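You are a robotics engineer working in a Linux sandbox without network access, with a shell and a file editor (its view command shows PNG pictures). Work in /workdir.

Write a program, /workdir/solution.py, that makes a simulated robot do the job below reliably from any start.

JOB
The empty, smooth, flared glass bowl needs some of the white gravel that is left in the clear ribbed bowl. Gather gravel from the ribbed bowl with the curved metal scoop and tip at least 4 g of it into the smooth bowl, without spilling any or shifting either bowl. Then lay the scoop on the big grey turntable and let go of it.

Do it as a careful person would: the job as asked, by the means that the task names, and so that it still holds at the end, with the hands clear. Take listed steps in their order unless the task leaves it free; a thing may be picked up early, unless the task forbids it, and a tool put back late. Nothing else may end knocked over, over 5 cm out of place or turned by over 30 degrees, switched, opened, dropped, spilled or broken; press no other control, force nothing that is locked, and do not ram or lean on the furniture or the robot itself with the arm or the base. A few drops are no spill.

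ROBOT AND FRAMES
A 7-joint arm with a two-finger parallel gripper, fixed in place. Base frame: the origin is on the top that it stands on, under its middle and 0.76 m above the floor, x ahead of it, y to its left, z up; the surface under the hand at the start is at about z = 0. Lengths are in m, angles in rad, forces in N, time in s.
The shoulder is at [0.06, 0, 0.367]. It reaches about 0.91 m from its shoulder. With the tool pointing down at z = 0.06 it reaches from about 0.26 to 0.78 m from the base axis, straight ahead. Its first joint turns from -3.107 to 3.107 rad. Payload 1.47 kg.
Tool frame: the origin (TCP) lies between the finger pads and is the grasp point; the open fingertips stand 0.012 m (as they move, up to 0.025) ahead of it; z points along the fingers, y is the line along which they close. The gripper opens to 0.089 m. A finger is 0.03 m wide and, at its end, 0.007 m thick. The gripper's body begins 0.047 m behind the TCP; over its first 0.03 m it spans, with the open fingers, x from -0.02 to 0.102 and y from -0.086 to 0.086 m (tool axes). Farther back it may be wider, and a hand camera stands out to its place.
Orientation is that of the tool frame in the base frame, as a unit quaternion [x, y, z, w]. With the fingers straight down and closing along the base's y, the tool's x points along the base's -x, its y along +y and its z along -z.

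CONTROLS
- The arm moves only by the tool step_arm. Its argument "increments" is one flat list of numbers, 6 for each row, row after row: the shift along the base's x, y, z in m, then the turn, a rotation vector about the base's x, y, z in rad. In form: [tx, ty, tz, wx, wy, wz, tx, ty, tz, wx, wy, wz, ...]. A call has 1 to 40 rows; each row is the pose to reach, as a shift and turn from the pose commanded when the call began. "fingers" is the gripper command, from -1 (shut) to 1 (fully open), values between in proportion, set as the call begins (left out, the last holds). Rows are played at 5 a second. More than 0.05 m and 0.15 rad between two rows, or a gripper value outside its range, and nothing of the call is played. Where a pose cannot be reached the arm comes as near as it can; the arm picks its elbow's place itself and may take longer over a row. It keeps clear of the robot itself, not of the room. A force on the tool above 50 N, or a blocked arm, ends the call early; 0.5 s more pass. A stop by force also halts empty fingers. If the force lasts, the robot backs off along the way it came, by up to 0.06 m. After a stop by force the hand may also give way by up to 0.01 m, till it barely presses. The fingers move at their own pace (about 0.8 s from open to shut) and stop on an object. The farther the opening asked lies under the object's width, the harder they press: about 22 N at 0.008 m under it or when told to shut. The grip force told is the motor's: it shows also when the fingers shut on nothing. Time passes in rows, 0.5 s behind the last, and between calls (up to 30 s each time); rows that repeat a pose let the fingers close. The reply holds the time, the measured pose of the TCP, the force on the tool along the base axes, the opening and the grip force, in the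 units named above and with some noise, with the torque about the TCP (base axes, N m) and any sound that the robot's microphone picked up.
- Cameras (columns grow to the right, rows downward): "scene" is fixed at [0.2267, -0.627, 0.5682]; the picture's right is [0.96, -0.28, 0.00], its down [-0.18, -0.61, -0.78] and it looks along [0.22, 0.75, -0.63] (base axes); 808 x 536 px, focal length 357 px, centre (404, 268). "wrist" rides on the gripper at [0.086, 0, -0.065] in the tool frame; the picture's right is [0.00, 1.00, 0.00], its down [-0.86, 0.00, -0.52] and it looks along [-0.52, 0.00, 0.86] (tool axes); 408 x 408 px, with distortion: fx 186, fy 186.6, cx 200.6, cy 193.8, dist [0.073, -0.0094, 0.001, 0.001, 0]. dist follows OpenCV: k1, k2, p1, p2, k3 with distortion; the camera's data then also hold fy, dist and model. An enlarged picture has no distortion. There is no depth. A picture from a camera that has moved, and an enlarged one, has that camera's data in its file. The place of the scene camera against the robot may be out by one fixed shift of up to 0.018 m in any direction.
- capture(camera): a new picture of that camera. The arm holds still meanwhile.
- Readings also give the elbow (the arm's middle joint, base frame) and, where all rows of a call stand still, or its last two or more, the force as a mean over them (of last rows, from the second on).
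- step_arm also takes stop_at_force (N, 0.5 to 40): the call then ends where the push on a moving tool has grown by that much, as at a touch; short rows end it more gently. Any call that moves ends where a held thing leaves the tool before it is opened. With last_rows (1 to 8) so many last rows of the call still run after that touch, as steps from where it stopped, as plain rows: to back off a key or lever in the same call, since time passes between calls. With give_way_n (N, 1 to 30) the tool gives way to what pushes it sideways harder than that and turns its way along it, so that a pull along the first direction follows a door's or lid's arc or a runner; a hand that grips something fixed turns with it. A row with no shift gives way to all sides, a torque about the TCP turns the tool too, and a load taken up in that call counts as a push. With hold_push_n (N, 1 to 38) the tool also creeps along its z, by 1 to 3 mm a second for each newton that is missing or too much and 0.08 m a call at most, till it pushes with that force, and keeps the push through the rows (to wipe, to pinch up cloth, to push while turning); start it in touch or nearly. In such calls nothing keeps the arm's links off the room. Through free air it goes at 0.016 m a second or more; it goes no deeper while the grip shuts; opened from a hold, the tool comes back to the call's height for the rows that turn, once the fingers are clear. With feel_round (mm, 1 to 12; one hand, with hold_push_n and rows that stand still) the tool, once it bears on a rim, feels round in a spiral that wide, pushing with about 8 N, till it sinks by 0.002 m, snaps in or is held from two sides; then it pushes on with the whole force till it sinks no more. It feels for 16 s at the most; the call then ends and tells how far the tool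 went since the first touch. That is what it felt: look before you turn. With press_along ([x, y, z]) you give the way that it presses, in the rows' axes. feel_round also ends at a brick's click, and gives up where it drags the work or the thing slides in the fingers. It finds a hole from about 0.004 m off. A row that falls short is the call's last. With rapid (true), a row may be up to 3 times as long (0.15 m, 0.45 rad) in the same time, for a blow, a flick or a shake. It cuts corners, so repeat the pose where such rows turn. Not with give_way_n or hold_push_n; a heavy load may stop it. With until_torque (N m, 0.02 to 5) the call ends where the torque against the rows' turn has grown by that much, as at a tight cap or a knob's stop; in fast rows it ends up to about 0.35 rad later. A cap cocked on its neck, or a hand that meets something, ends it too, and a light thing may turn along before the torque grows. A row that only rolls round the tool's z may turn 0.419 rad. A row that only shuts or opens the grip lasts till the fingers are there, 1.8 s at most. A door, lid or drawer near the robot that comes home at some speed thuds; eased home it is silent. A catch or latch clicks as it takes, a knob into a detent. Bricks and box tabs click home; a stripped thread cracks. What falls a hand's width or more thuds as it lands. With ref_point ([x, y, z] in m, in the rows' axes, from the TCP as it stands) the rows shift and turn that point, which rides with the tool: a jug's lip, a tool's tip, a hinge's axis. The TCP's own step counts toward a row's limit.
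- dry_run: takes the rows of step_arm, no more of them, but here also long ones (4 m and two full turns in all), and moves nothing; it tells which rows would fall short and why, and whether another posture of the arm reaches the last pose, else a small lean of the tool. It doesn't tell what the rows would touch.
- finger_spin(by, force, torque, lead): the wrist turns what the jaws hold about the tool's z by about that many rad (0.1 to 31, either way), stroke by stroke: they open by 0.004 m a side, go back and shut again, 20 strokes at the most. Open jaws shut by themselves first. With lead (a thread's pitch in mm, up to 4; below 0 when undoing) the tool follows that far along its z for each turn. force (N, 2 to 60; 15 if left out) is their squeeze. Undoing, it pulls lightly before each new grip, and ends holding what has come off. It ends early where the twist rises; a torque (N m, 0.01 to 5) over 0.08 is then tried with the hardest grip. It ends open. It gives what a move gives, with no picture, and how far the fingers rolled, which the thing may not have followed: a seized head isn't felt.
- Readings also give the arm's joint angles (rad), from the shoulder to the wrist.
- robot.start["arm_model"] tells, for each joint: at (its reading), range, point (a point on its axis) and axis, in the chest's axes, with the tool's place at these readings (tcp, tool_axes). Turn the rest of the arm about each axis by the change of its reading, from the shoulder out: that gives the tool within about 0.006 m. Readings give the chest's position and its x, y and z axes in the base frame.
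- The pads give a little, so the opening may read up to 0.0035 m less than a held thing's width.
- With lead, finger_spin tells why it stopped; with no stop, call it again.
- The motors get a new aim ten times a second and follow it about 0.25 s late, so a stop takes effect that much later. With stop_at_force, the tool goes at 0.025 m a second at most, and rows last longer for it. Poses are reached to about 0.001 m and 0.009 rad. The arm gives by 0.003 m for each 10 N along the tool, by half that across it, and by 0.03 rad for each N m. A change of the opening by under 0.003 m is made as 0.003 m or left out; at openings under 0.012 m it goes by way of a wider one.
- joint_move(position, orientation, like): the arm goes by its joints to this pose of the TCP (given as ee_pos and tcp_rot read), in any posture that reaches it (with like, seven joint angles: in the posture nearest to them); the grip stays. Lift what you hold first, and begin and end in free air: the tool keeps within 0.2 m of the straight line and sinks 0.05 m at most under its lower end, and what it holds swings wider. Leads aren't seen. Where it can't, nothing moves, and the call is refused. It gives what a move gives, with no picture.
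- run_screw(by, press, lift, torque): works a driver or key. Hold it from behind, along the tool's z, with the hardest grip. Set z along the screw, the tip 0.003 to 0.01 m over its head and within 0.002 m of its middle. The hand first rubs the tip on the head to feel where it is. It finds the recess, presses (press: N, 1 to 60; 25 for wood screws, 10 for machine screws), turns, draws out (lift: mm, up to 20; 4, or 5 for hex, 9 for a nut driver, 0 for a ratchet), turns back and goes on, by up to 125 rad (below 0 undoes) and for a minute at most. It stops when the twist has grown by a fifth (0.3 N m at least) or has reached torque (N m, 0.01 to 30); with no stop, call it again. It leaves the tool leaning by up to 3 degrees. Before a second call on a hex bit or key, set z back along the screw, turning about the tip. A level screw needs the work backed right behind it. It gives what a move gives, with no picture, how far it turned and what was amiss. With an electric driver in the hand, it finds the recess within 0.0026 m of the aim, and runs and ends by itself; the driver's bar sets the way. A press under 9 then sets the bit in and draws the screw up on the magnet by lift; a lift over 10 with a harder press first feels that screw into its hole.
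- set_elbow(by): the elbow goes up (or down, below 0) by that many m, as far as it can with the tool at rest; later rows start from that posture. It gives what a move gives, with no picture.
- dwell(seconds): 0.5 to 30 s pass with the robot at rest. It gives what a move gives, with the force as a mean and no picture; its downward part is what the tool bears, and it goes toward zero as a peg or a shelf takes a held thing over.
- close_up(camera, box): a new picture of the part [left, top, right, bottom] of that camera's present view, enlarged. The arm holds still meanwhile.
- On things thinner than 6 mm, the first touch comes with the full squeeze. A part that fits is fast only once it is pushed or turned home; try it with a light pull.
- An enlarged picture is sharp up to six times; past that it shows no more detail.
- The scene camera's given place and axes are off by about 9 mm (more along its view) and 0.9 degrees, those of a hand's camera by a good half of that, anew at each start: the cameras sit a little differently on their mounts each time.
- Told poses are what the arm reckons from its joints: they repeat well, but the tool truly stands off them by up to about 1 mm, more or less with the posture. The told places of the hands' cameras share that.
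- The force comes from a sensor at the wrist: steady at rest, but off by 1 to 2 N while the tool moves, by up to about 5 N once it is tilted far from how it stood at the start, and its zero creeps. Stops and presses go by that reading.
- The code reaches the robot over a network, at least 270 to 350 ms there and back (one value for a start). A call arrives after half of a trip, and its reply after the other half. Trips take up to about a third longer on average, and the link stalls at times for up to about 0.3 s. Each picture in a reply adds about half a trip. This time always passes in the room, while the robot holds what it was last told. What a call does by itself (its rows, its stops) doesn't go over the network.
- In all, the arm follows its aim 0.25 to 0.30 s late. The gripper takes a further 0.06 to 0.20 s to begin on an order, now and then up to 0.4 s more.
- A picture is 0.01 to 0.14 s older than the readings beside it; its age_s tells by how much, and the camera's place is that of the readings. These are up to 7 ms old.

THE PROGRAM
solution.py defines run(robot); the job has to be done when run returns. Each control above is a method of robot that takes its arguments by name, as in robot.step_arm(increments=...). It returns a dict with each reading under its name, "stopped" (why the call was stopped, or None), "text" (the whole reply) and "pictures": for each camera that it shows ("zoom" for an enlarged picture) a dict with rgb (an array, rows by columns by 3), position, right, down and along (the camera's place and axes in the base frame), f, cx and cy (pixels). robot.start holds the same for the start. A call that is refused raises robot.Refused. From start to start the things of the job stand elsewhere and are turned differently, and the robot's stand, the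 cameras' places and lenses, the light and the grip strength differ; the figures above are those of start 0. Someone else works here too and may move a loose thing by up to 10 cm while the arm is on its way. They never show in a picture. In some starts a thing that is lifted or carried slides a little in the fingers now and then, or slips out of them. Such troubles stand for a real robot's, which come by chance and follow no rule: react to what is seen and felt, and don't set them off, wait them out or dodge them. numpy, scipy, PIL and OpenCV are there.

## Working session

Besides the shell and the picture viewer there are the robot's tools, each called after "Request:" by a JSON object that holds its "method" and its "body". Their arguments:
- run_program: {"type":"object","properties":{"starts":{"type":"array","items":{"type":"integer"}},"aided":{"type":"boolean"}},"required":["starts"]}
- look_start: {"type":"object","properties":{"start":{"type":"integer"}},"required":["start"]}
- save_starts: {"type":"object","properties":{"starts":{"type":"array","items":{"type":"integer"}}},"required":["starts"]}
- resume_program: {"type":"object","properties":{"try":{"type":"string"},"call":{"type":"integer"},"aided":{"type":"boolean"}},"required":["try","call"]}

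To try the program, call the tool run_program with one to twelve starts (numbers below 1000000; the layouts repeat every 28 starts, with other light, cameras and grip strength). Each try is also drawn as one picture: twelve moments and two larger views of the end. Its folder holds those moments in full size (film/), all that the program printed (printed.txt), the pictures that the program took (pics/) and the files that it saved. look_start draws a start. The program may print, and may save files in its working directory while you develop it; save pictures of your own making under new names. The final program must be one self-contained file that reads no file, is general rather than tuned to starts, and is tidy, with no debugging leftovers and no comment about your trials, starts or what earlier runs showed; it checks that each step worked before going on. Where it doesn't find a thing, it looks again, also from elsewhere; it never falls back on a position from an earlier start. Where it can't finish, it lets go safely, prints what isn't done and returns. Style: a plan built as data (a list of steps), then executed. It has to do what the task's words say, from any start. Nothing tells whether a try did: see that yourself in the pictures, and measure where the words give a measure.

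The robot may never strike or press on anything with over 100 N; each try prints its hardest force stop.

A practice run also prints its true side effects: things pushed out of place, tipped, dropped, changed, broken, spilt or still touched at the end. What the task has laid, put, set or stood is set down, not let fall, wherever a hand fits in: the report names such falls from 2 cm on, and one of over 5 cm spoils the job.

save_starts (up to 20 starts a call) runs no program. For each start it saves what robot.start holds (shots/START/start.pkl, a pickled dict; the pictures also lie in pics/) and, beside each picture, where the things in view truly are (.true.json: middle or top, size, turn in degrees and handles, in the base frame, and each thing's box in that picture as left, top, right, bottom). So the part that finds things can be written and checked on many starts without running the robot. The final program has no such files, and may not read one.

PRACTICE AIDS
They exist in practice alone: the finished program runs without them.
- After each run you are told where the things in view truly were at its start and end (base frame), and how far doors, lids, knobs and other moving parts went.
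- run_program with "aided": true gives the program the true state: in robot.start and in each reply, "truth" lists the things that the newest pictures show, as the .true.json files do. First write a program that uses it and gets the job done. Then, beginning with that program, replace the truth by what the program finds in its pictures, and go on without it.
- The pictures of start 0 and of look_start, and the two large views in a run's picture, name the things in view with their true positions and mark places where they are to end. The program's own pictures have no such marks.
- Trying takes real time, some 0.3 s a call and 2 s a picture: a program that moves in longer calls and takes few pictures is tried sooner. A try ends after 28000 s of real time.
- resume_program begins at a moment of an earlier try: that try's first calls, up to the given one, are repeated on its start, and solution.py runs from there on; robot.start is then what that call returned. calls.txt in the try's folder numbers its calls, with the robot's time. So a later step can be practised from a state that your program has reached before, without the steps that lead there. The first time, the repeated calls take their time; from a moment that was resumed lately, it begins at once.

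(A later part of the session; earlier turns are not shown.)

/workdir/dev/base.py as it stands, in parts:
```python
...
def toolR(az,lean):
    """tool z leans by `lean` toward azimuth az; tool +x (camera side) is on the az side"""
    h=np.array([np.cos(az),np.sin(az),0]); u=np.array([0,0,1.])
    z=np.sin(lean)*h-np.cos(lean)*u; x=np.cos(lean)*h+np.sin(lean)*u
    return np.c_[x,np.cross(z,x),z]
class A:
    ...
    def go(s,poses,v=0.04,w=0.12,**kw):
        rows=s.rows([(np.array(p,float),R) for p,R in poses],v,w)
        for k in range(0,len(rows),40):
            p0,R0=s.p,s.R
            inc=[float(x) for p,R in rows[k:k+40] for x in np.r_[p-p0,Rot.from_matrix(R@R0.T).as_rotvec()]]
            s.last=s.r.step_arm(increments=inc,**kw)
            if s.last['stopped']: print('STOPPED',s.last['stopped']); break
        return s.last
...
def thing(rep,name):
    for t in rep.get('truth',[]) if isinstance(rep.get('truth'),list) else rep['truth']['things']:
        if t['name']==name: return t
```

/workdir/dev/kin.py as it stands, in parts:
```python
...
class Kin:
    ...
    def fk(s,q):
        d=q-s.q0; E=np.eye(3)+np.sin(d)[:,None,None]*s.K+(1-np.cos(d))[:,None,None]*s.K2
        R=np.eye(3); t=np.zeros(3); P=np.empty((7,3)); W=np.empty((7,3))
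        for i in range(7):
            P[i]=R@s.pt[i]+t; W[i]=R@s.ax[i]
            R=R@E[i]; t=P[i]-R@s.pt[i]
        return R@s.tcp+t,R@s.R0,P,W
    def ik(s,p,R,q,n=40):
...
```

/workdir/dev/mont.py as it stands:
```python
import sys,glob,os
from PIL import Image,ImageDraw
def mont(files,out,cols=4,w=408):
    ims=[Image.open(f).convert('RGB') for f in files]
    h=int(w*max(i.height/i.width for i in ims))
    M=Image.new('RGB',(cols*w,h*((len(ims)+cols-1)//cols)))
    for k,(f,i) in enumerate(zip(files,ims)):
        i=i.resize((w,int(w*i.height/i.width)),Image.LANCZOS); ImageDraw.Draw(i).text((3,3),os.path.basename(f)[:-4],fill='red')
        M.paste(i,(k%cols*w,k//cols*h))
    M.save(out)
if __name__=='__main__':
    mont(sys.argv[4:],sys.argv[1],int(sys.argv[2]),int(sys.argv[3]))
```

View /workdir/pics/a.png

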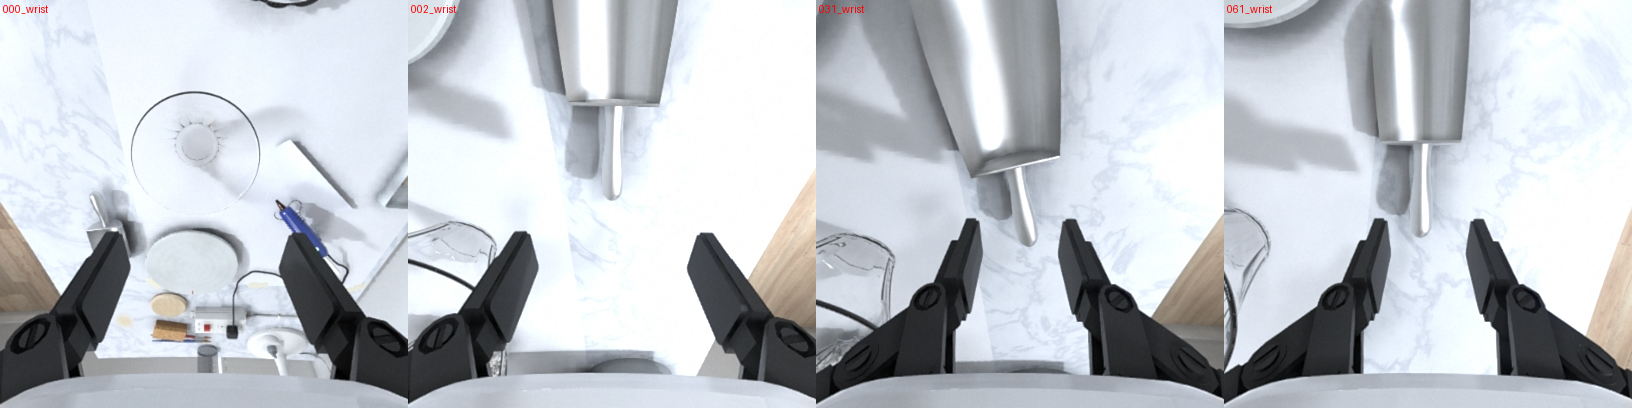

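```bash
cd /workdir; cat > dev/e5.py <<'E'
def run(robot):
    a=A(robot); K=Kin(robot.start)
    cam=robot.start['pictures']['scene']
    def px(p):
        d=np.array(p)-cam['position']; return np.array([d@cam['right'],d@cam['down']])/(d@cam['along'])*cam['f']+[cam['cx'],cam['cy']]
    def zoom(p,h):
        u=px(p); robot.close_up(camera='scene',box=[int(max(0,u[0]-h)),int(max(0,u[1]-h*.66)),int(min(808,u[0]+h)),int(min(536,u[1]+h*.66))])
    def scoop(): return thing(robot.capture(camera='wrist'),'metal scoop')
    def rel(r):
        t=thing(r,'metal scoop')
        if not t: return None
        return t['tilt'],((np.array(t['handles'][0])-a.p)@a.R*1000).round(0).tolist(),((np.array(t['centre'])-a.p)@a.R*1000).round(0).tolist(),r['finger_gap']
    sc=thing(robot.start,'metal scoop')
    first=True
    for lean,x,z in [(50,-0.052,0.031),(30,-0.05,0.031),(0,-0.05,0.028),(50,-0.065,0.031),(58,-0.052,0.031),(50,-0.08,0.031)]:
        az=np.radians(sc['yaw'])+np.pi; h=np.array([np.cos(az),np.sin(az),0])
        R=toolR(az,np.radians(lean)); g=np.array(sc['centre'])+x*h; g[2]=z
        if first:
            a.last=robot.joint_move(position=list(g+[0,0,.1]),orientation=list(Rot.from_matrix(R).as_quat()),like=[0,0.5,0,2,0,-0.5,0.0]); first=False
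        a.go([(g+[0,0,.03],R)],fingers=0.3)
        sc=scoop(); az=np.radians(sc['yaw'])+np.pi; h=np.array([np.cos(az),np.sin(az),0])
        R=toolR(az,np.radians(lean)); g=np.array(sc['centre'])+x*h; g[2]=z
        a.go([(g+[0,0,.03],R),(g,R)],v=0.015); r=a.go([(g,R)],fingers=-1); print(lean,x,'shut',rel(r),r['finger_force'])
        r=a.go([(g+[0,0,.2],R)],v=0.01); print('   up',rel(r))
        R2=toolR(az,np.radians(62)); r=a.go([(g+[0,0,.2],R2)],w=0.05); print('   level',rel(r)); scoop(); zoom(a.p+0.03*h,66)
        r=robot.step_arm(increments=[0,0,-.04,0,0,0, 0,0,0,0,0,0]*4); a.last=r; print('   bounced',rel(r))
        t=thing(r,'metal scoop'); R3=toolR(az,np.radians(min(62,62+t['tilt'])))
        a.go([(g+[0,0,0.003],R3)],v=0.02); a.go([(a.p,a.R)],fingers=0.3); a.go([(g+[0,0,.08],R)])
        sc=scoop(); print('   ',sc['centre'],sc['yaw'],sc['tilt'])
E
cat dev/base.py dev/kin.py dev/e5.py > solution.py
```

```text
(no output)
```

Request:
{"method": "run_program", "body": {"starts": [20], "aided": true}}

```text
start 20: the program ran to its end; ended at 145 s after 79 calls; force stops 0; side effects: none; picture: runs/007_start20/film.png
truly, at the start (base frame, m): metal scoop middle [0.677, 0.043, 0.021], turned 179.0 degrees; ribbed bowl middle [0.217, 0.332, 0.044], turned 96.0 degrees; flared bowl middle [0.482, 0.242, 0.047], turned 14.0 degrees; turntable top [0.792, 0.228, 0.027], turned 0.0 degrees; sheet of paper middle [0.59, 0.439, 0.003], its own corners [[0.468, 0.402, 0.016], [0.572, 0.311, 0.001], [0.715, 0.473, 0.001], [0.612, 0.563, 0.018]], 100% lying open; loaded glue stick middle [0.666, 0.482, 0.092], slid to 0.03 (shut 0.0, open 0.1); wire stand middle [0.629, 0.444, 0.015], turned to -0.0 degrees (shut 0.0, open 60.0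); glue gun middle [0.647, 0.463, 0.031], turned 45.0 degrees; turntable plate middle [0.792, 0.228, 0.022], turned to 0.0 degrees (shut 0.0, open 360.0)
truly, at the end (base frame, m): metal scoop middle [0.705, 0.053, 0.021], turned -177.0 degrees; ribbed bowl middle [0.217, 0.332, 0.044], turned 96.0 degrees; flared bowl middle [0.482, 0.242, 0.047], turned 14.0 degrees; turntable top [0.792, 0.228, 0.027], turned 0.0 degrees; turntable plate middle [0.792, 0.228, 0.022], turned to 0.0 degrees (shut 0.0, open 360.0); round wooden plaque middle [1.0, 0.15, 0.006], turned 20.0 degrees; sheet of paper middle [0.59, 0.439, 0.003], its own corners [[0.468, 0.402, 0.016], [0.572, 0.311, 0.001], [0.715, 0.473, 0.001], [0.612, 0.563, 0.018]], 100% lying open; wire stand middle [0.629, 0.444, 0.015], turned to -0.0 degrees (shut 0.0, open 60.0); glue gun middle [0.647, 0.463, 0.031], turned 45.0 degrees; loaded glue stick middle [0.666, 0.482, 0.092], slid to 0.03 (shut 0.0, open 0.1)
truly, parts that move: loaded glue stick slides from 0 (shut) to 100 (open) mm: 30 at the start, 30 to 30 on the way, 30 at the end; wire stand turns from 0 (shut) to 60 (open) degrees: -0 at the start, -0 to -0 on the way, -0 at the end; turntable plate turns from 0 (shut) to 360 (open) degrees: 0 at the start, 0 to 0 on the way, 0 at the end
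50 -0.052 shut (2, [-14.0, -0.0, -6.0], [26.0, -1.0, 46.0], 0.0201) 21.6
   up (20, [-16.0, 1.0, -6.0], [4.0, -2.0, 57.0], 0.0189)
   level (9, [-16.0, 0.0, -5.0], [4.0, -2.0, 57.0], 0.0189)
   bounced (9, [-16.0, 0.0, -6.0], [3.0, -2.0, 57.0], 0.0189)
    [0.68, 0.043, 0.021] 179.0 0
30 -0.05 shut (0, [-16.0, 0.0, -4.0], [38.0, -3.0, 32.0], 0.0192) 22.6
   up (1, [-17.0, 0.0, -4.0], [38.0, -3.0, 33.0], 0.0192)
   level (31, [-16.0, -0.0, -3.0], [38.0, -2.0, 34.0], 0.0192)
   bounced (31, [-16.0, 0.0, -4.0], [37.0, -3.0, 35.0], 0.0192)
    [0.686, 0.046, 0.021] -178.0 0
0 -0.05 shut (1, [-16.0, -0.0, 2.0], [50.0, 0.0, 6.0], 0.0196) 22.1
   up (22, [-15.0, 0.0, 2.0], [44.0, -4.0, 30.0], 0.0196)
   level (39, [-15.0, 0.0, 3.0], [43.0, -4.0, 31.0], 0.0196)
   bounced (39, [-16.0, 0.0, 3.0], [43.0, -4.0, 33.0], 0.0196)
    [0.701, 0.046, 0.021] -175.0 21
50 -0.065 shut (19, [-5.0, -0.0, 4.0], [35.0, -2.0, 56.0], 0.0216) 21.8
   up (24, [-10.0, 0.0, 5.0], [8.0, -1.0, 68.0], 0.0213)
   level (15, [-10.0, 0.0, 5.0], [5.0, -1.0, 70.0], 0.0213)
   bounced (35, [-16.0, 0.0, 6.0], [-26.0, -1.0, 70.0], 0.0207)
    [0.701, 0.052, 0.021] -175.0 0
58 -0.052 shut (0, [-12.0, -0.0, -8.0], [19.0, -2.0, 49.0], 0.0204) 22.1
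   up (1, [-12.0, -0.0, -9.0], [18.0, -2.0, 49.0], 0.0204)
   level (3, [-13.0, -0.0, -9.0], [17.0, -2.0, 49.0], 0.0204)
   bounced (1, [-13.0, -0.0, -9.0], [13.0, -2.0, 52.0], 0.0204)
    [0.701, 0.054, 0.021] -175.0 0
50 -0.08 shut (1, [6.0, -0.0, 15.0], [45.0, -1.0, 68.0], 0.0219) 22.0
   up (1, [5.0, 0.0, 15.0], [45.0, -2.0, 69.0], 0.0219)
   level (12, [5.0, 0.0, 15.0], [44.0, -2.0, 69.0], 0.0219)
   bounced (11, [5.0, 0.0, 16.0], [44.0, -2.0, 69.0], 0.0219)
    [0.705, 0.053, 0.021] -177.0 21
```

```bash
cd /workdir; python3 dev/mont.py pics/a.png 3 560 $(ls runs/007_start20/pics/*zoom.png)
```

```text
(no output)
```

View /workdir/pics/a.png

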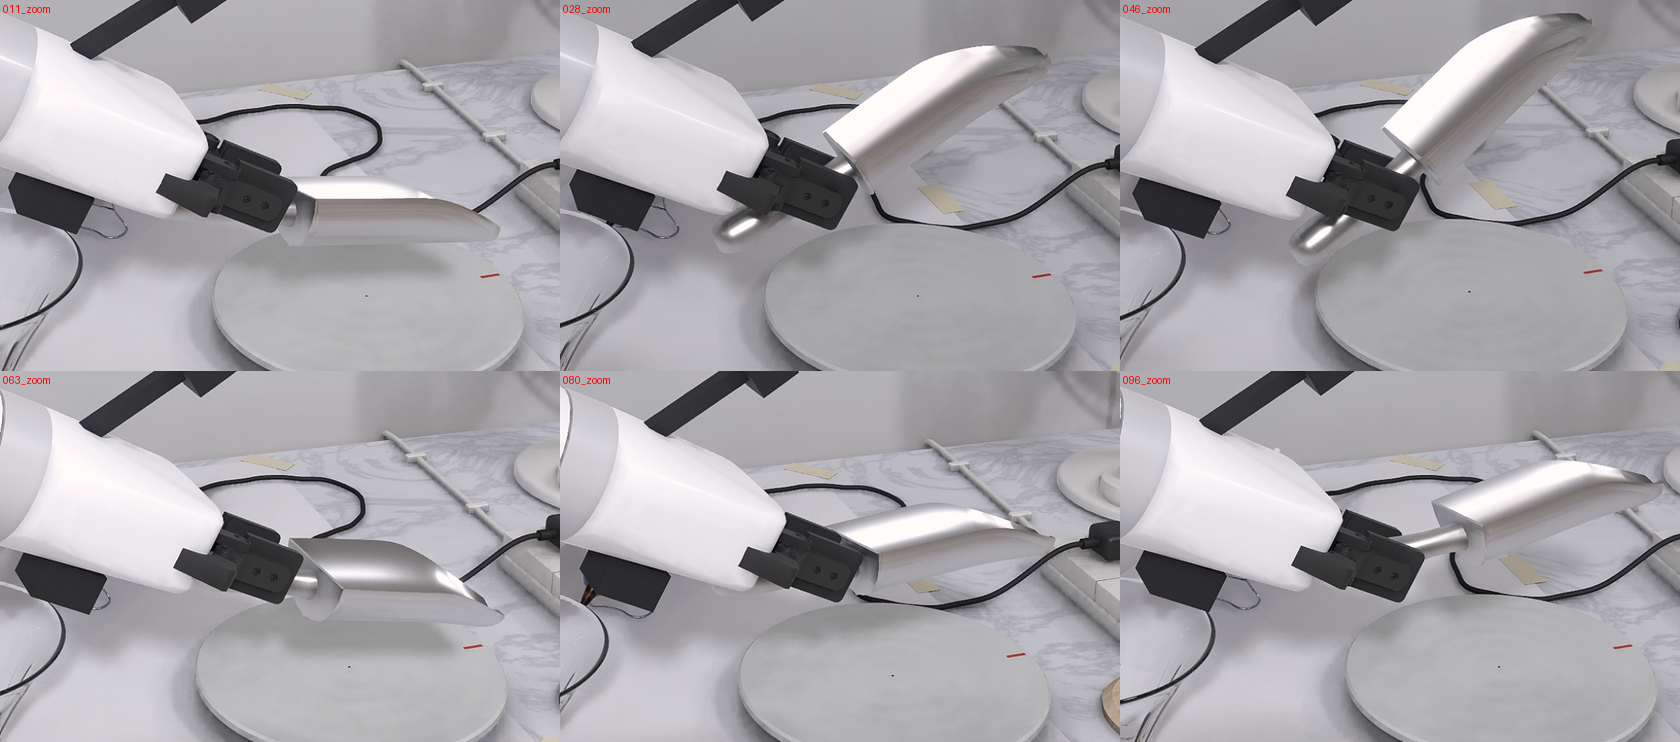

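```bash
cd /workdir; cat > dev/e6.py <<'E'
def Rz(a): return Rot.from_rotvec([0,0,a]).as_matrix()
def Ry(a): return Rot.from_rotvec([0,a,0]).as_matrix()
TIP=np.array([0.1095,0,0.0])
def run(robot):
    a=A(robot); K=Kin(robot.start)
    cam=robot.start['pictures']['scene']
    def px(p):
        d=np.array(p)-cam['position']; return np.array([d@cam['right'],d@cam['down']])/(d@cam['along'])*cam['f']+[cam['cx'],cam['cy']]
    def zoom(p,h):
        u=px(p); return robot.close_up(camera='scene',box=[int(max(0,u[0]-h)),int(max(0,u[1]-h*.66)),int(min(808,u[0]+h)),int(min(536,u[1]+h*.66))])
    def scoop(): return thing(robot.capture(camera='wrist'),'metal scoop')
    def rel(r):
        t=thing(r,'metal scoop')
        if not t: return None
        return t['tilt'],((np.array(t['handles'][0])-a.p)@a.R*1000).round(0).tolist(),((np.array(t['centre'])-a.p)@a.R*1000).round(0).tolist(),r['finger_gap']
    def seed(poses):
        best=None; rng=np.random.default_rng(0)
        for _ in range(40):
            p=poses[0][0]; q=np.array([np.arctan2(p[1],p[0]-.06)+rng.normal()*.5,0.2,rng.normal()*.5,2,rng.uniform(-2.5,2.5),rng.uniform(-1,1.5),rng.uniform(-2.5,2.5)])
            m=9; q0=None
            for p,R in poses:
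                q,e=K.ik(p,R,q); q0=q if q0 is None else q0
                P=K.fk(q)[2]
                m=min(m,(q-K.lim[:,0]).min(),(K.lim[:,1]-q).min(),(P[3,2]-.45)*4,(P[4,2]-.12)*6,1-e*300)
            if best is None or m>best[0]: best=(m,q0)
        print('seed',best); return [float(x) for x in best[1]]
    def jm(poses):
        p,R=poses[0]; a.last=robot.joint_move(position=[float(x) for x in p],orientation=[float(x) for x in Rot.from_matrix(R).as_quat()],like=seed(poses))
    sc=thing(robot.start,'metal scoop'); rb=thing(robot.start,'ribbed bowl'); fb=thing(robot.start,'flared bowl')
    lean,gx,gz,op=GRIP; lean=np.radians(lean); G=np.array([gx,0,gz]); GR=toolR(0,lean)
    def gp(sc,up):
        S=Rz(np.radians(sc['yaw'])+np.pi); return np.r_[sc['centre'][:2],up]+S@G,S@GR
    jm([gp(sc,.1),gp(sc,0)])
    a.go([gp(sc,.05)],fingers=op); sc=scoop()
    a.go([gp(sc,.05),gp(sc,0)],v=0.015); r=a.go([gp(sc,0)],fingers=-1); print('shut',rel(r),r['finger_force']); zoom(a.p,66)
    r=a.go([gp(sc,.2)],v=0.02); print('up',rel(r)); scoop()
    def sp(c,az,r,z,th):
        S=Rz(az)@Ry(np.radians(th)); tip=np.array([c[0]+r*np.cos(az),c[1]+r*np.sin(az),z]); return tip+S@(G-TIP),S@GR
    path=[sp(rb['centre'],AZ,*w) for w in DIG]; pour=[sp(fb['centre'],AZ2,*w) for w in POUR]
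    jm([sp(rb['centre'],AZ,0,0.16,20)]+path+pour)
    for w,P in zip(DIG,path):
        r=a.go([P],v=0.006 if w[1]<.11 else .012,w=0.04); t=thing(r,'ribbed bowl')
        print(w,r['contact_force'],r['torque'],rel(r),t and t['centre']); zoom(np.array(rb['centre'])+[0,0,.05],80); robot.capture(camera='wrist')
    for w,P in zip(POUR,pour):
        r=a.go([P],v=0.01,w=0.03); t=thing(r,'flared bowl')
        print(w,r['contact_force'],r['torque'],rel(r),t); zoom(np.array(fb['centre'])+[0,0,.05],80); robot.capture(camera='wrist')
    print([t['name'] for t in r['truth']])
DIG=[(-0.03,0.07,48),(0.01,0.027,43),(0.045,0.028,29),(0.065,0.045,18),(0.074,0.07,9),(0.075,0.10,0),(0.07,0.14,-10)]
POUR=[(0.0,0.14,-10),(0.0,0.10,5),(0.005,0.075,20),(0.005,0.06,45),(0.005,0.15,45)]
AZ=np.pi; AZ2=np.radians(90)
GRIP=(30,-0.002,0.036,1.0)
E
cat dev/base.py dev/kin.py dev/e6.py > solution.py
```

```text
(no output)
```

Request:
{"method": "run_program", "body": {"starts": [18], "aided": true}}

```text
start 18: the program ran to its end; ended at 80 s after 47 calls; force stops 0; side effects: scoop was dropped, not set down; picture: runs/008_start18/film.png
truly, at the start (base frame, m): metal scoop middle [0.486, 0.075, 0.021], turned -152.0 degrees; ribbed bowl middle [0.211, 0.338, 0.044], turned 34.0 degrees; flared bowl middle [0.467, 0.267, 0.047], turned 178.0 degrees; turntable top [0.792, 0.278, 0.027], turned 0.0 degrees; black can trigger middle [0.189, 0.64, 0.201], turned to -0.0 degrees (shut 0.0, open 17.0); gold can trigger middle [0.316, 0.69, 0.201], turned to -0.0 degrees (shut 0.0, open 17.0); black spray paint can middle [0.22, 0.64, 0.114], turned 0.0 degrees; gold spray paint can middle [0.34, 0.71, 0.114], turned 40.0 degrees; small clay pot middle [0.11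, 0.705, 0.04], turned 0.0 degrees; large wooden ball middle [0.485, 0.687, 0.017], turned 0.0 degrees; large wooden ball middle [0.514, 0.685, 0.017], turned -134.0 degrees; large wooden ball middle [0.491, 0.715, 0.017], turned 23.0 degrees
truly, at the end (base frame, m): metal scoop middle [0.495, 0.142, 0.021], turned -133.0 degrees; ribbed bowl middle [0.211, 0.338, 0.044], turned 34.0 degrees; flared bowl middle [0.467, 0.267, 0.047], turned 178.0 degrees; turntable top [0.792, 0.278, 0.027], turned 0.0 degrees; sheet of paper middle [0.59, 0.489, 0.003], its own corners [[0.468, 0.452, 0.016], [0.572, 0.361, 0.001], [0.715, 0.523, 0.001], [0.612, 0.613, 0.018]], 100% lying open; wire stand middle [0.629, 0.494, 0.015], turned to -0.0 degrees (shut 0.0, open 60.0); turntable plate middle [0.792, 0.278, 0.022], turned to 0.0 degrees (shut 0.0, open 360.0); loaded glue stick middle [0.666, 0.532, 0.092], slid to 0.03 (shut 0.0, open 0.1); glue gun middle [0.647, 0.513, 0.031], turned 45.0 degrees; glue gun trigger middle [0.649, 0.515, 0.038], turned to -0.0 degrees (shut 0.0, open 18.0)
truly, parts that move: black can trigger turns from 0 (shut) to 17 (open) degrees: -0 at the start, -0 to -0 on the way, -0 at the end; gold can trigger turns from 0 (shut) to 17 (open) degrees: -0 at the start, -0 to -0 on the way, -0 at the end; turntable plate turns from 0 (shut) to 360 (open) degrees: 0 at the start, 0 to 0 on the way, 0 at the end; wire stand turns from 0 (shut) to 60 (open) degrees: -0 at the start, -0 to -0 on the way, -0 at the end; glue gun trigger turns from 0 (shut) to 18 (open) degrees: -0 at the start, -0 to -0 on the way, -0 at the end; loaded glue stick slides from 0 (shut) to 100 (open) mm: 30 at the start, 30 to 30 on the way, 30 at the end
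.0724)
seed (np.float64(0.5789936486582659), array([ 0.50846209,  0.0366354 ,  0.37771936,  2.27640005,  0.14981332,
        0.94733873, -2.34950474]))
(-0.03, 0.07, 48) [-0.1, -0.3, 0.0] [0.03, -0.01, 0.03] (2, [-108.0, -243.0, 196.0], [-149.0, -195.0, 212.0], 0.0) [0.211, 0.338, 0.044]
(0.01, 0.027, 43) [0.0, 0.1, 0.0] [-0.04, 0.0, 0.0] (2, [-163.0, -244.0, 146.0], [-205.0, -196.0, 159.0], 0.0) [0.211, 0.338, 0.044]
(0.045, 0.028, 29) [-0.4, 0.3, -0.1] [-0.03, -0.03, 0.0] (2, [-208.0, -244.0, 85.0], [-252.0, -196.0, 87.0], 0.0) [0.211, 0.338, 0.044]
(0.065, 0.045, 18) [-0.4, 0.1, 0.0] [0.0, -0.05, 0.01] (2, [-225.0, -244.0, 44.0], [-269.0, -196.0, 38.0], 0.0) [0.211, 0.338, 0.044]
(0.074, 0.07, 9) [-0.3, 0.3, 0.0] [-0.03, -0.02, 0.01] (2, [-230.0, -245.0, 19.0], [-272.0, -197.0, 6.0], 0.0) [0.211, 0.338, 0.044]
(0.075, 0.1, 0) [-0.7, 0.2, 0.1] [0.01, -0.08, 0.02] (2, [-231.0, -245.0, -5.0], [-271.0, -197.0, -24.0], 0.0) [0.211, 0.338, 0.044]
(0.07, 0.14, -10) [-0.8, 0.4, -0.2] [0.01, -0.06, 0.03] (2, [-234.0, -243.0, -24.0], [-269.0, -195.0, -50.0], 0.0) [0.211, 0.338, 0.044]
(0.0, 0.14, -10) [0.2, -0.3, -0.1] [0.05, 0.02, 0.04] (2, [-128.0, -16.0, 65.0], [-94.0, 28.0, 98.0], 0.0) {'name': 'flared bowl', 'centre': [0.467, 0.267, 0.047], 'size': [0.18, 0.18, 0.094], 'yaw': 178.0, 'tilt': 0, 'foot_top_z': [0.0, 0.094]}
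(0.0, 0.1, 5) [-0.4, -0.1, 0.0] [0.02, -0.05, -0.01] (2, [-111.0, -16.0, 82.0], [-69.0, 28.0, 106.0], 0.0) {'name': 'flared bowl', 'centre': [0.467, 0.267, 0.047], 'size': [0.18, 0.18, 0.094], 'yaw': 178.0, 'tilt': 0, 'foot_top_z': [0.0, 0.094]}
(0.005, 0.075, 20) [-0.1, -0.2, 0.0] [0.03, -0.01, 0.0] (2, [-105.0, -17.0, 107.0], [-58.0, 27.0, 118.0], 0.0) {'name': 'flared bowl', 'centre': [0.467, 0.267, 0.047], 'size': [0.18, 0.18, 0.094], 'yaw': 178.0, 'tilt': 0, 'foot_top_z': [0.0, 0.094]}
(0.005, 0.06, 45) [-0.2, 0.3, -0.3] [-0.03, -0.02, 0.01] (2, [-85.0, -16.0, 168.0], [-38.0, 28.0, 158.0], 0.0) {'name': 'flared bowl', 'centre': [0.467, 0.267, 0.047], 'size': [0.18, 0.18, 0.094], 'yaw': 178.0, 'tilt': 0, 'foot_top_z': [0.0, 0.094]}
(0.005, 0.15, 45) [-0.4, 0.1, -0.5] [-0.03, -0.03, 0.01] (2, [-61.0, -16.0, 255.0], [-14.0, 29.0, 245.0], 0.0) {'name': 'flared bowl', 'centre': [0.467, 0.267, 0.047], 'size': [0.18, 0.18, 0.094], 'yaw': 178.0, 'tilt': 0, 'foot_top_z': [0.0, 0.094]}
['metal scoop', 'ribbed bowl', 'flared bowl', 'turntable', 'sheet of paper', 'wire stand', 'turntable plate', 'loaded glue stick', 'glue gun', 'glue gun trigger']
```

```bash
cd /workdir; head -5 runs/008_start18/printed.txt; sed -n 1,14p runs/008_start18/calls.txt; python3 dev/mont.py pics/a.png 3 450 $(ls runs/008_start18/pics/*.png | grep -v /000 | head -3)
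```

```text
seed (np.float64(0.5269809799453542), array([ 0.54834237,  0.20415823, -0.27873453,  2.49267174,  1.9647881 ,
        0.16756142, -2.12770867]))
shut (0, [-61.0, 3.0, -23.0], [-6.0, 1.0, 14.0], 0.0733) 27.5
up (3, [-61.0, 3.0, -21.0], [-6.0, 2.0, 15.0], 0.0724)
seed (np.float64(0.5789936486582659), array([ 0.50846209,  0.0366354 ,  0.37771936,  2.27640005,  0.14981332,
1 3.3 s joint_move
2 4.8 s step_arm
3 5.2 s capture
4 7.3 s step_arm
5 8.9 s step_arm
6 9.3 s close_up
7 12.6 s step_arm
8 12.9 s capture
9 15.4 s joint_move
10 24.3 s step_arm
11 29.2 s step_arm
12 29.6 s close_up
13 30.2 s capture
14 33.2 s step_arm
```

View /workdir/pics/a.png

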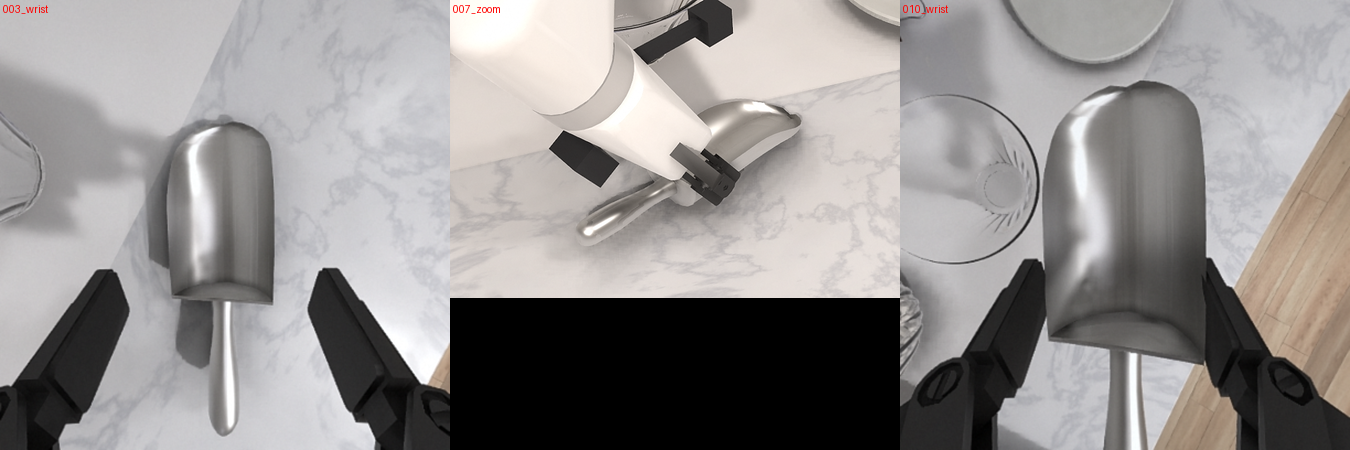

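```bash
cd /workdir; python3 - <<'E'
s=open('dev/e6.py').read()
s=s.replace("AZ=np.pi; AZ2=np.radians(90)","AZ=np.radians(135); AZ2=np.radians(85)").replace("GRIP=(30,-0.002,0.036,1.0)","GRIP=(58,-0.052,0.029,0.2)").replace("(P[4,2]-.12)*6","(P[4,2]-.07)*12")
s=s.replace("    jm([sp(rb['centre'],AZ,0,0.16,20)]+path+pour)","    r=a.go([sp(rb['centre'],AZ,0,0.2,20)],v=.03,w=.1); print(r['joint angles'],r['ee_pos'],sp(rb['centre'],AZ,0,0.2,20)[0],rel(r))")
s=s.replace("jm([gp(sc,.1),gp(sc,0)])","a.last=robot.joint_move(position=[float(x) for x in gp(sc,.1)[0]],orientation=[float(x) for x in Rot.from_matrix(gp(sc,.1)[1]).as_quat()],like=[0,0.5,0,2,0,-0.5,0.0])")
s=s.replace("t and t['centre'])","t and t['centre'],r['joint angles'])")
open('dev/e6.py','w').write(s)
E
cat dev/base.py dev/kin.py dev/e6.py > solution.py
```

```text
(no output)
```

Request:
{"method": "run_program", "body": {"starts": [20], "aided": true}}

```text
start 20: the program ran to its end; ended at 66 s after 45 calls; force stops 0; side effects: spilled 8 ml or g; spilled 8 ml, and the words allow no drop; scoop is still touched; something was spilt; picture: runs/009_start20/film.png
truly, at the start (base frame, m): metal scoop middle [0.677, 0.043, 0.021], turned 179.0 degrees; ribbed bowl middle [0.217, 0.332, 0.044], turned 96.0 degrees; flared bowl middle [0.482, 0.242, 0.047], turned 14.0 degrees; turntable top [0.792, 0.228, 0.027], turned 0.0 degrees; sheet of paper middle [0.59, 0.439, 0.003], its own corners [[0.468, 0.402, 0.016], [0.572, 0.311, 0.001], [0.715, 0.473, 0.001], [0.612, 0.563, 0.018]], 100% lying open; loaded glue stick middle [0.666, 0.482, 0.092], slid to 0.03 (shut 0.0, open 0.1); wire stand middle [0.629, 0.444, 0.015], turned to -0.0 degrees (shut 0.0, open 60.0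); glue gun middle [0.647, 0.463, 0.031], turned 45.0 degrees; turntable plate middle [0.792, 0.228, 0.022], turned to 0.0 degrees (shut 0.0, open 360.0)
truly, at the end (base frame, m): metal scoop middle [0.474, 0.18, 0.239], turned -94.0 degrees; ribbed bowl middle [0.217, 0.332, 0.044], turned 96.0 degrees; flared bowl middle [0.482, 0.242, 0.047], turned 14.0 degrees; turntable top [0.792, 0.228, 0.027], turned 0.0 degrees; sheet of paper middle [0.59, 0.439, 0.003], its own corners [[0.468, 0.402, 0.016], [0.572, 0.311, 0.001], [0.715, 0.473, 0.001], [0.612, 0.563, 0.018]], 100% lying open; turntable plate middle [0.792, 0.228, 0.022], turned to 0.0 degrees (shut 0.0, open 360.0); wire stand middle [0.629, 0.444, 0.015], turned to -0.0 degrees (shut 0.0, open 60.0); loaded glue stick middle [0.666, 0.482, 0.092], slid to 0.03 (shut 0.0, open 0.1); glue gun middle [0.647, 0.463, 0.031], turned 45.0 degrees; glue gun trigger middle [0.649, 0.465, 0.038], turned to -0.0 degrees (shut 0.0, open 18.0)
truly, parts that move: loaded glue stick slides from 0 (shut) to 100 (open) mm: 30 at the start, 30 to 30 on the way, 30 at the end; wire stand turns from 0 (shut) to 60 (open) degrees: -0 at the start, -0 to -0 on the way, -0 at the end; turntable plate turns from 0 (shut) to 360 (open) degrees: 0 at the start, 0 to 0 on the way, 0 at the end; black can trigger turns from 0 (shut) to 17 (open) degrees: -0 at the start, -0 to -0 on the way, -0 at the end; glue gun trigger turns from 0 (shut) to 18 (open) degrees: -0 at the start, -0 to -0 on the way, -0 at the end
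.173]
(0.01, 0.027, 43) [3.3, -2.3, 4.4] [0.03, 0.06, -0.02] (43, [-12.0, -1.0, -9.0], [19.0, -2.0, 48.0], 0.0207) [0.217, 0.332, 0.044] [0.801, 0.375, -0.204, 2.155, -2.628, -0.737, 0.993]
(0.045, 0.028, 29) [3.5, -2.6, 2.3] [-0.03, -0.03, -0.02] (29, [-12.0, -0.0, -10.0], [19.0, -2.0, 48.0], 0.0207) [0.217, 0.332, 0.044] [0.525, 0.529, -0.077, 2.171, -2.368, -0.778, 0.59]
(0.065, 0.045, 18) [3.1, -2.3, 0.8] [-0.11, -0.1, -0.01] (21, [-13.0, -1.0, -9.0], [16.0, -2.0, 50.0], 0.0207) [0.217, 0.332, 0.044] [0.38, 0.674, -0.014, 2.128, -2.272, -0.888, 0.401]
(0.074, 0.07, 9) [0.2, -0.3, -0.8] [-0.13, -0.1, 0.03] (12, [-12.0, -0.0, -9.0], [16.0, -2.0, 50.0], 0.0207) [0.217, 0.332, 0.044] [0.29, 0.789, 0.021, 2.073, -2.236, -1.0, 0.298]
(0.075, 0.1, 0) [-0.3, 0.6, -1.4] [-0.08, -0.05, 0.01] (3, [-12.0, -0.0, -10.0], [17.0, -2.0, 50.0], 0.0207) [0.217, 0.332, 0.044] [0.225, 0.894, 0.037, 1.998, -2.232, -1.133, 0.253]
(0.07, 0.14, -10) [-0.4, 0.2, -0.9] [-0.1, -0.11, -0.05] (8, [-12.0, -1.0, -9.0], [16.0, -2.0, 50.0], 0.0207) [0.217, 0.332, 0.044] [0.171, 1.005, 0.059, 1.908, -2.234, -1.283, 0.227]
(0.0, 0.14, -10) [0.5, 0.2, -1.2] [-0.09, 0.04, 0.07] (7, [-12.0, 0.0, -10.0], [16.0, -2.0, 50.0], 0.0207) {'name': 'flared bowl', 'centre': [0.482, 0.242, 0.047], 'size': [0.18, 0.18, 0.094], 'yaw': 14.0, 'tilt': 0, 'foot_top_z': [0.0, 0.094]}
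(0.0, 0.1, 5) [0.8, 0.1, -0.6] [-0.15, 0.08, 0.1] (8, [-12.0, -0.0, -9.0], [16.0, -2.0, 50.0], 0.0207) {'name': 'flared bowl', 'centre': [0.482, 0.242, 0.047], 'size': [0.18, 0.18, 0.094], 'yaw': 14.0, 'tilt': 0, 'foot_top_z': [0.0, 0.094]}
(0.005, 0.075, 20) [0.2, 0.1, -1.0] [-0.08, 0.02, 0.03] (23, [-12.0, -0.0, -9.0], [16.0, -2.0, 50.0], 0.0207) {'name': 'flared bowl', 'centre': [0.482, 0.242, 0.047], 'size': [0.18, 0.18, 0.094], 'yaw': 14.0, 'tilt': 0, 'foot_top_z': [0.0, 0.094]}
(0.005, 0.06, 45) [0.3, 0.0, -0.5] [-0.05, 0.05, 0.01] (48, [-13.0, -0.0, -9.0], [16.0, -2.0, 50.0], 0.0207) {'name': 'flared bowl', 'centre': [0.482, 0.242, 0.047], 'size': [0.18, 0.18, 0.094], 'yaw': 14.0, 'tilt': 0, 'foot_top_z': [0.0, 0.094]}
(0.005, 0.15, 45) [0.4, 0.3, -1.0] [-0.08, 0.06, 0.01] (48, [-13.0, 0.0, -10.0], [16.0, -2.0, 50.0], 0.0207) {'name': 'flared bowl', 'centre': [0.482, 0.242, 0.047], 'size': [0.18, 0.18, 0.094], 'yaw': 14.0, 'tilt': 0, 'foot_top_z': [0.0, 0.094]}
['metal scoop', 'ribbed bowl', 'flared bowl', 'turntable', 'sheet of paper', 'turntable plate', 'wire stand', 'loaded glue stick', 'glue gun', 'glue gun trigger']
```

```bash
cd /workdir; head -6 runs/009_start20/printed.txt | cut -c1-300; python3 dev/mont.py pics/a.png 4 450 $(ls runs/009_start20/pics/*zoom.png | tail -12); python3 dev/mont.py pics/b.png 4 340 $(ls runs/009_start20/pics/*wrist.png | tail -12)
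```

```text
shut (3, [-12.0, -0.0, -9.0], [20.0, -2.0, 48.0], 0.0207) 21.2
up (3, [-12.0, -1.0, -9.0], [20.0, -2.0, 49.0], 0.0207)
[0.522, 0.361, -0.274, 1.993, -2.456, -1.276, 0.66] [0.318, 0.2314, 0.2833] [0.31729728 0.23170272 0.28248734] (20, [-12.0, -0.0, -9.0], [19.0, -2.0, 48.0], 0.0207)
(-0.03, 0.07, 48) [0.2, 0.3, -0.6] [-0.07, 0.0, 0.02] (48, [-11.0, 0.0, -9.0], [19.0, -2.0, 48.0], 0.0207) [0.217, 0.332, 0.044] [0.887, 0.271, -0.279, 2.103, -2.808, -0.84, 1.173]
(0.01, 0.027, 43) [3.3, -2.3, 4.4] [0.03, 0.06, -0.02] (43, [-12.0, -1.0, -9.0], [19.0, -2.0, 48.0], 0.0207) [0.217, 0.332, 0.044] [0.801, 0.375, -0.204, 2.155, -2.628, -0.737, 0.993]
(0.045, 0.028, 29) [3.5, -2.6, 2.3] [-0.03, -0.03, -0.02] (29, [-12.0, -0.0, -10.0], [19.0, -2.0, 48.0], 0.0207) [0.217, 0.332, 0.044] [0.525, 0.529, -0.077, 2.171, -2.368, -0.778, 0.59]
```

View /workdir/pics/a.png

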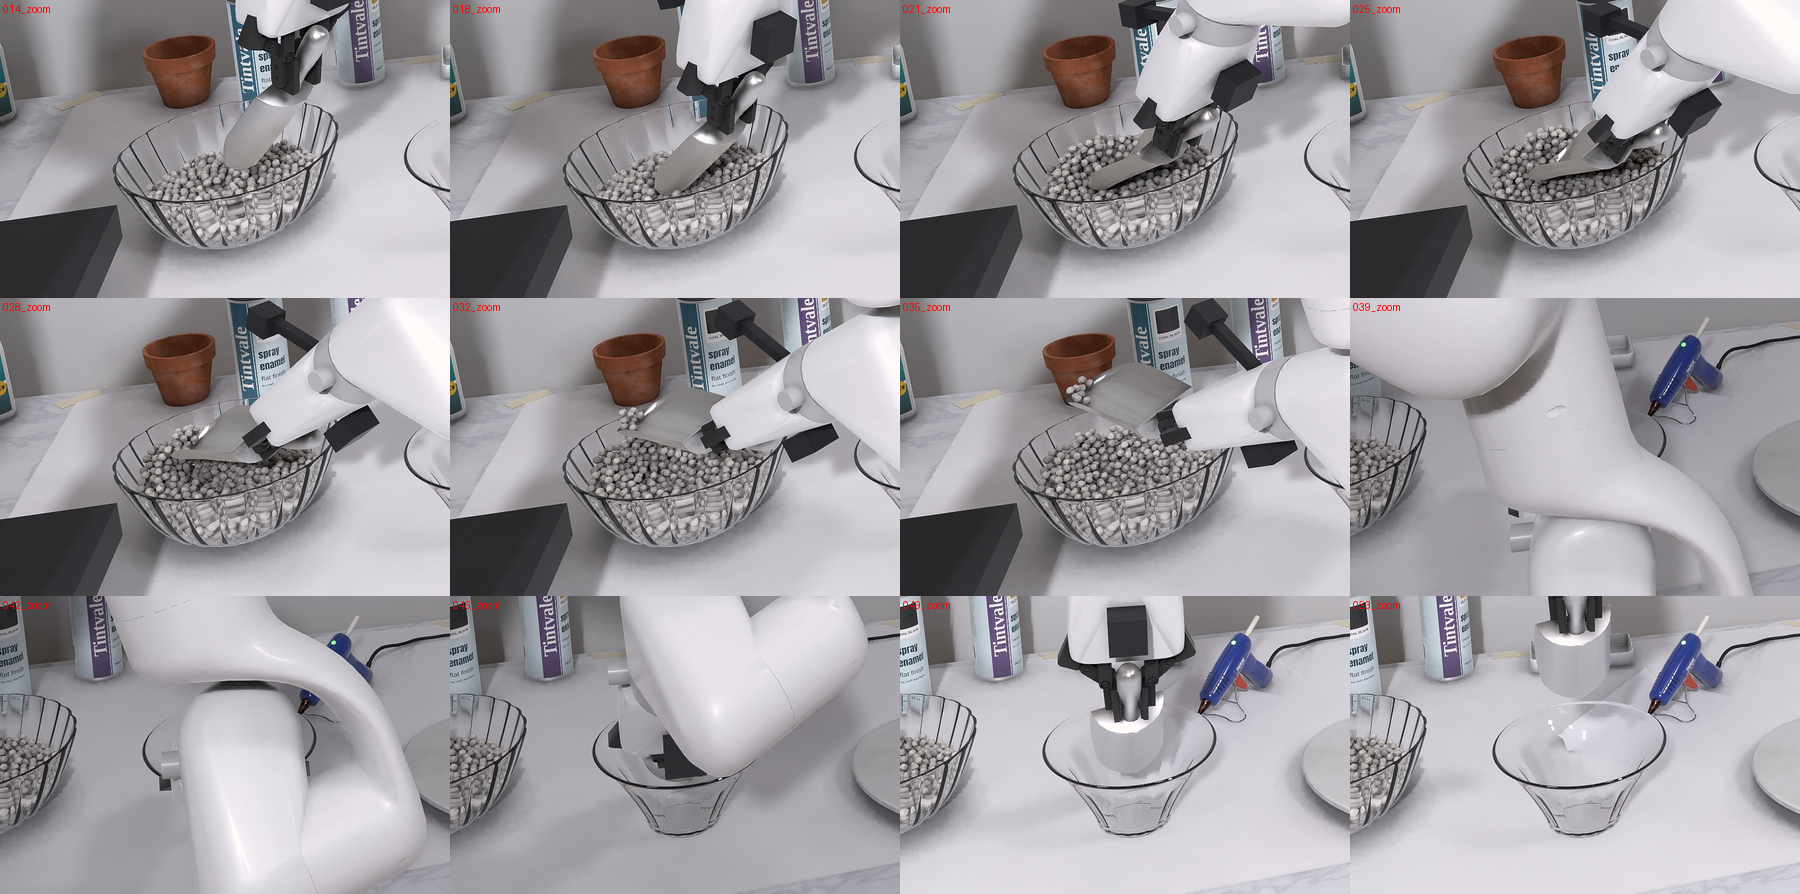

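View /workdir/pics/b.png

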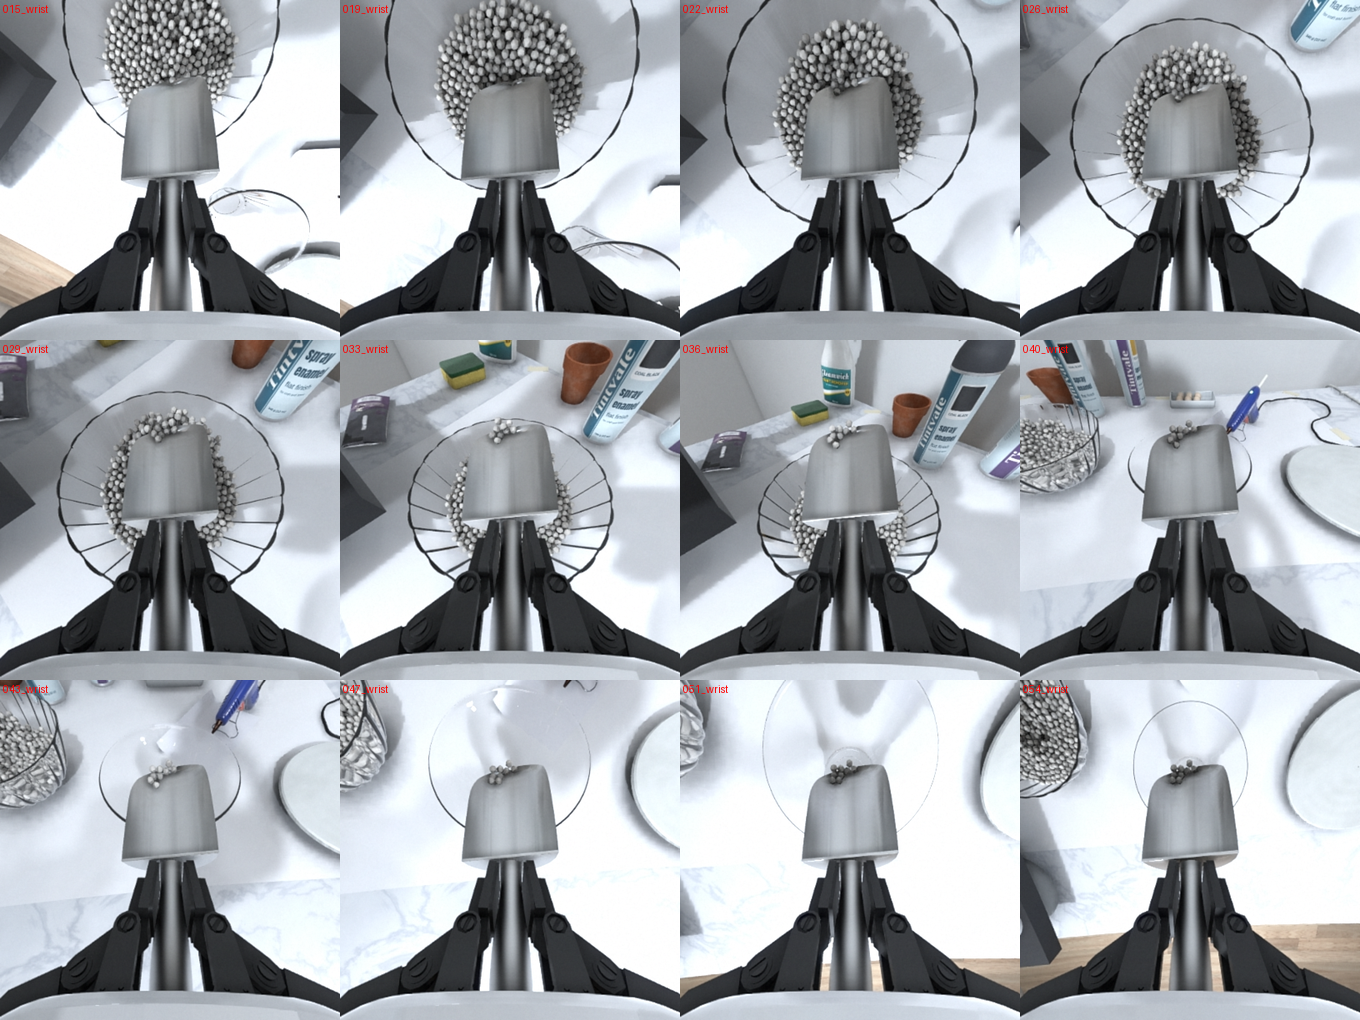

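```bash
cd /workdir; tail -22 runs/009_start20/calls.txt | tr '\n' ';'; cat > dev/e7.py <<'E'
def Ry(a): return Rot.from_rotvec([0,a,0]).as_matrix()
def run(robot):
    a=A(robot)
    cam=robot.capture(camera='scene')['pictures']['scene']
    def px(p):
        d=np.array(p)-cam['position']; return np.array([d@cam['right'],d@cam['down']])/(d@cam['along'])*cam['f']+[cam['cx'],cam['cy']]
    def zoom(p,h):
        u=px(p); return robot.close_up(camera='scene',box=[int(max(0,u[0]-h)),int(max(0,u[1]-h*.66)),int(min(808,u[0]+h)),int(min(536,u[1]+h*.66))])
    tip=np.array([0.482,0.247,0.09]); loc=np.array([0.052,0,0.155])
    for th in (45,60,75,90,105):
        R=toolR(np.radians(85),np.radians(61-th))
        r=a.go([(tip-R@loc,R)],v=.01,w=.04); print(th,r['ee_pos'],thing(r,'metal scoop'),thing(r,'flared bowl'))
        robot.close_up(camera='wrist',box=[150,50,250,150]); zoom(tip-[0,0,.02],66)
E
cat dev/base.py dev/kin.py dev/e7.py > solution.py
```

```text
24 36.6 s capture;25 38.5 s step_arm;26 38.8 s close_up;27 39.3 s capture;28 41.4 s step_arm;29 41.7 s close_up;30 42.3 s capture;31 49.3 s step_arm;32 49.6 s close_up;33 50.2 s capture;34 53.0 s step_arm;35 53.4 s close_up;36 53.8 s capture;37 56.6 s step_arm;38 57.0 s close_up;39 57.5 s capture;40 61.5 s step_arm;41 61.9 s close_up;42 62.4 s capture;43 65.2 s step_arm;44 65.6 s close_up;45 66.1 s capture;
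```

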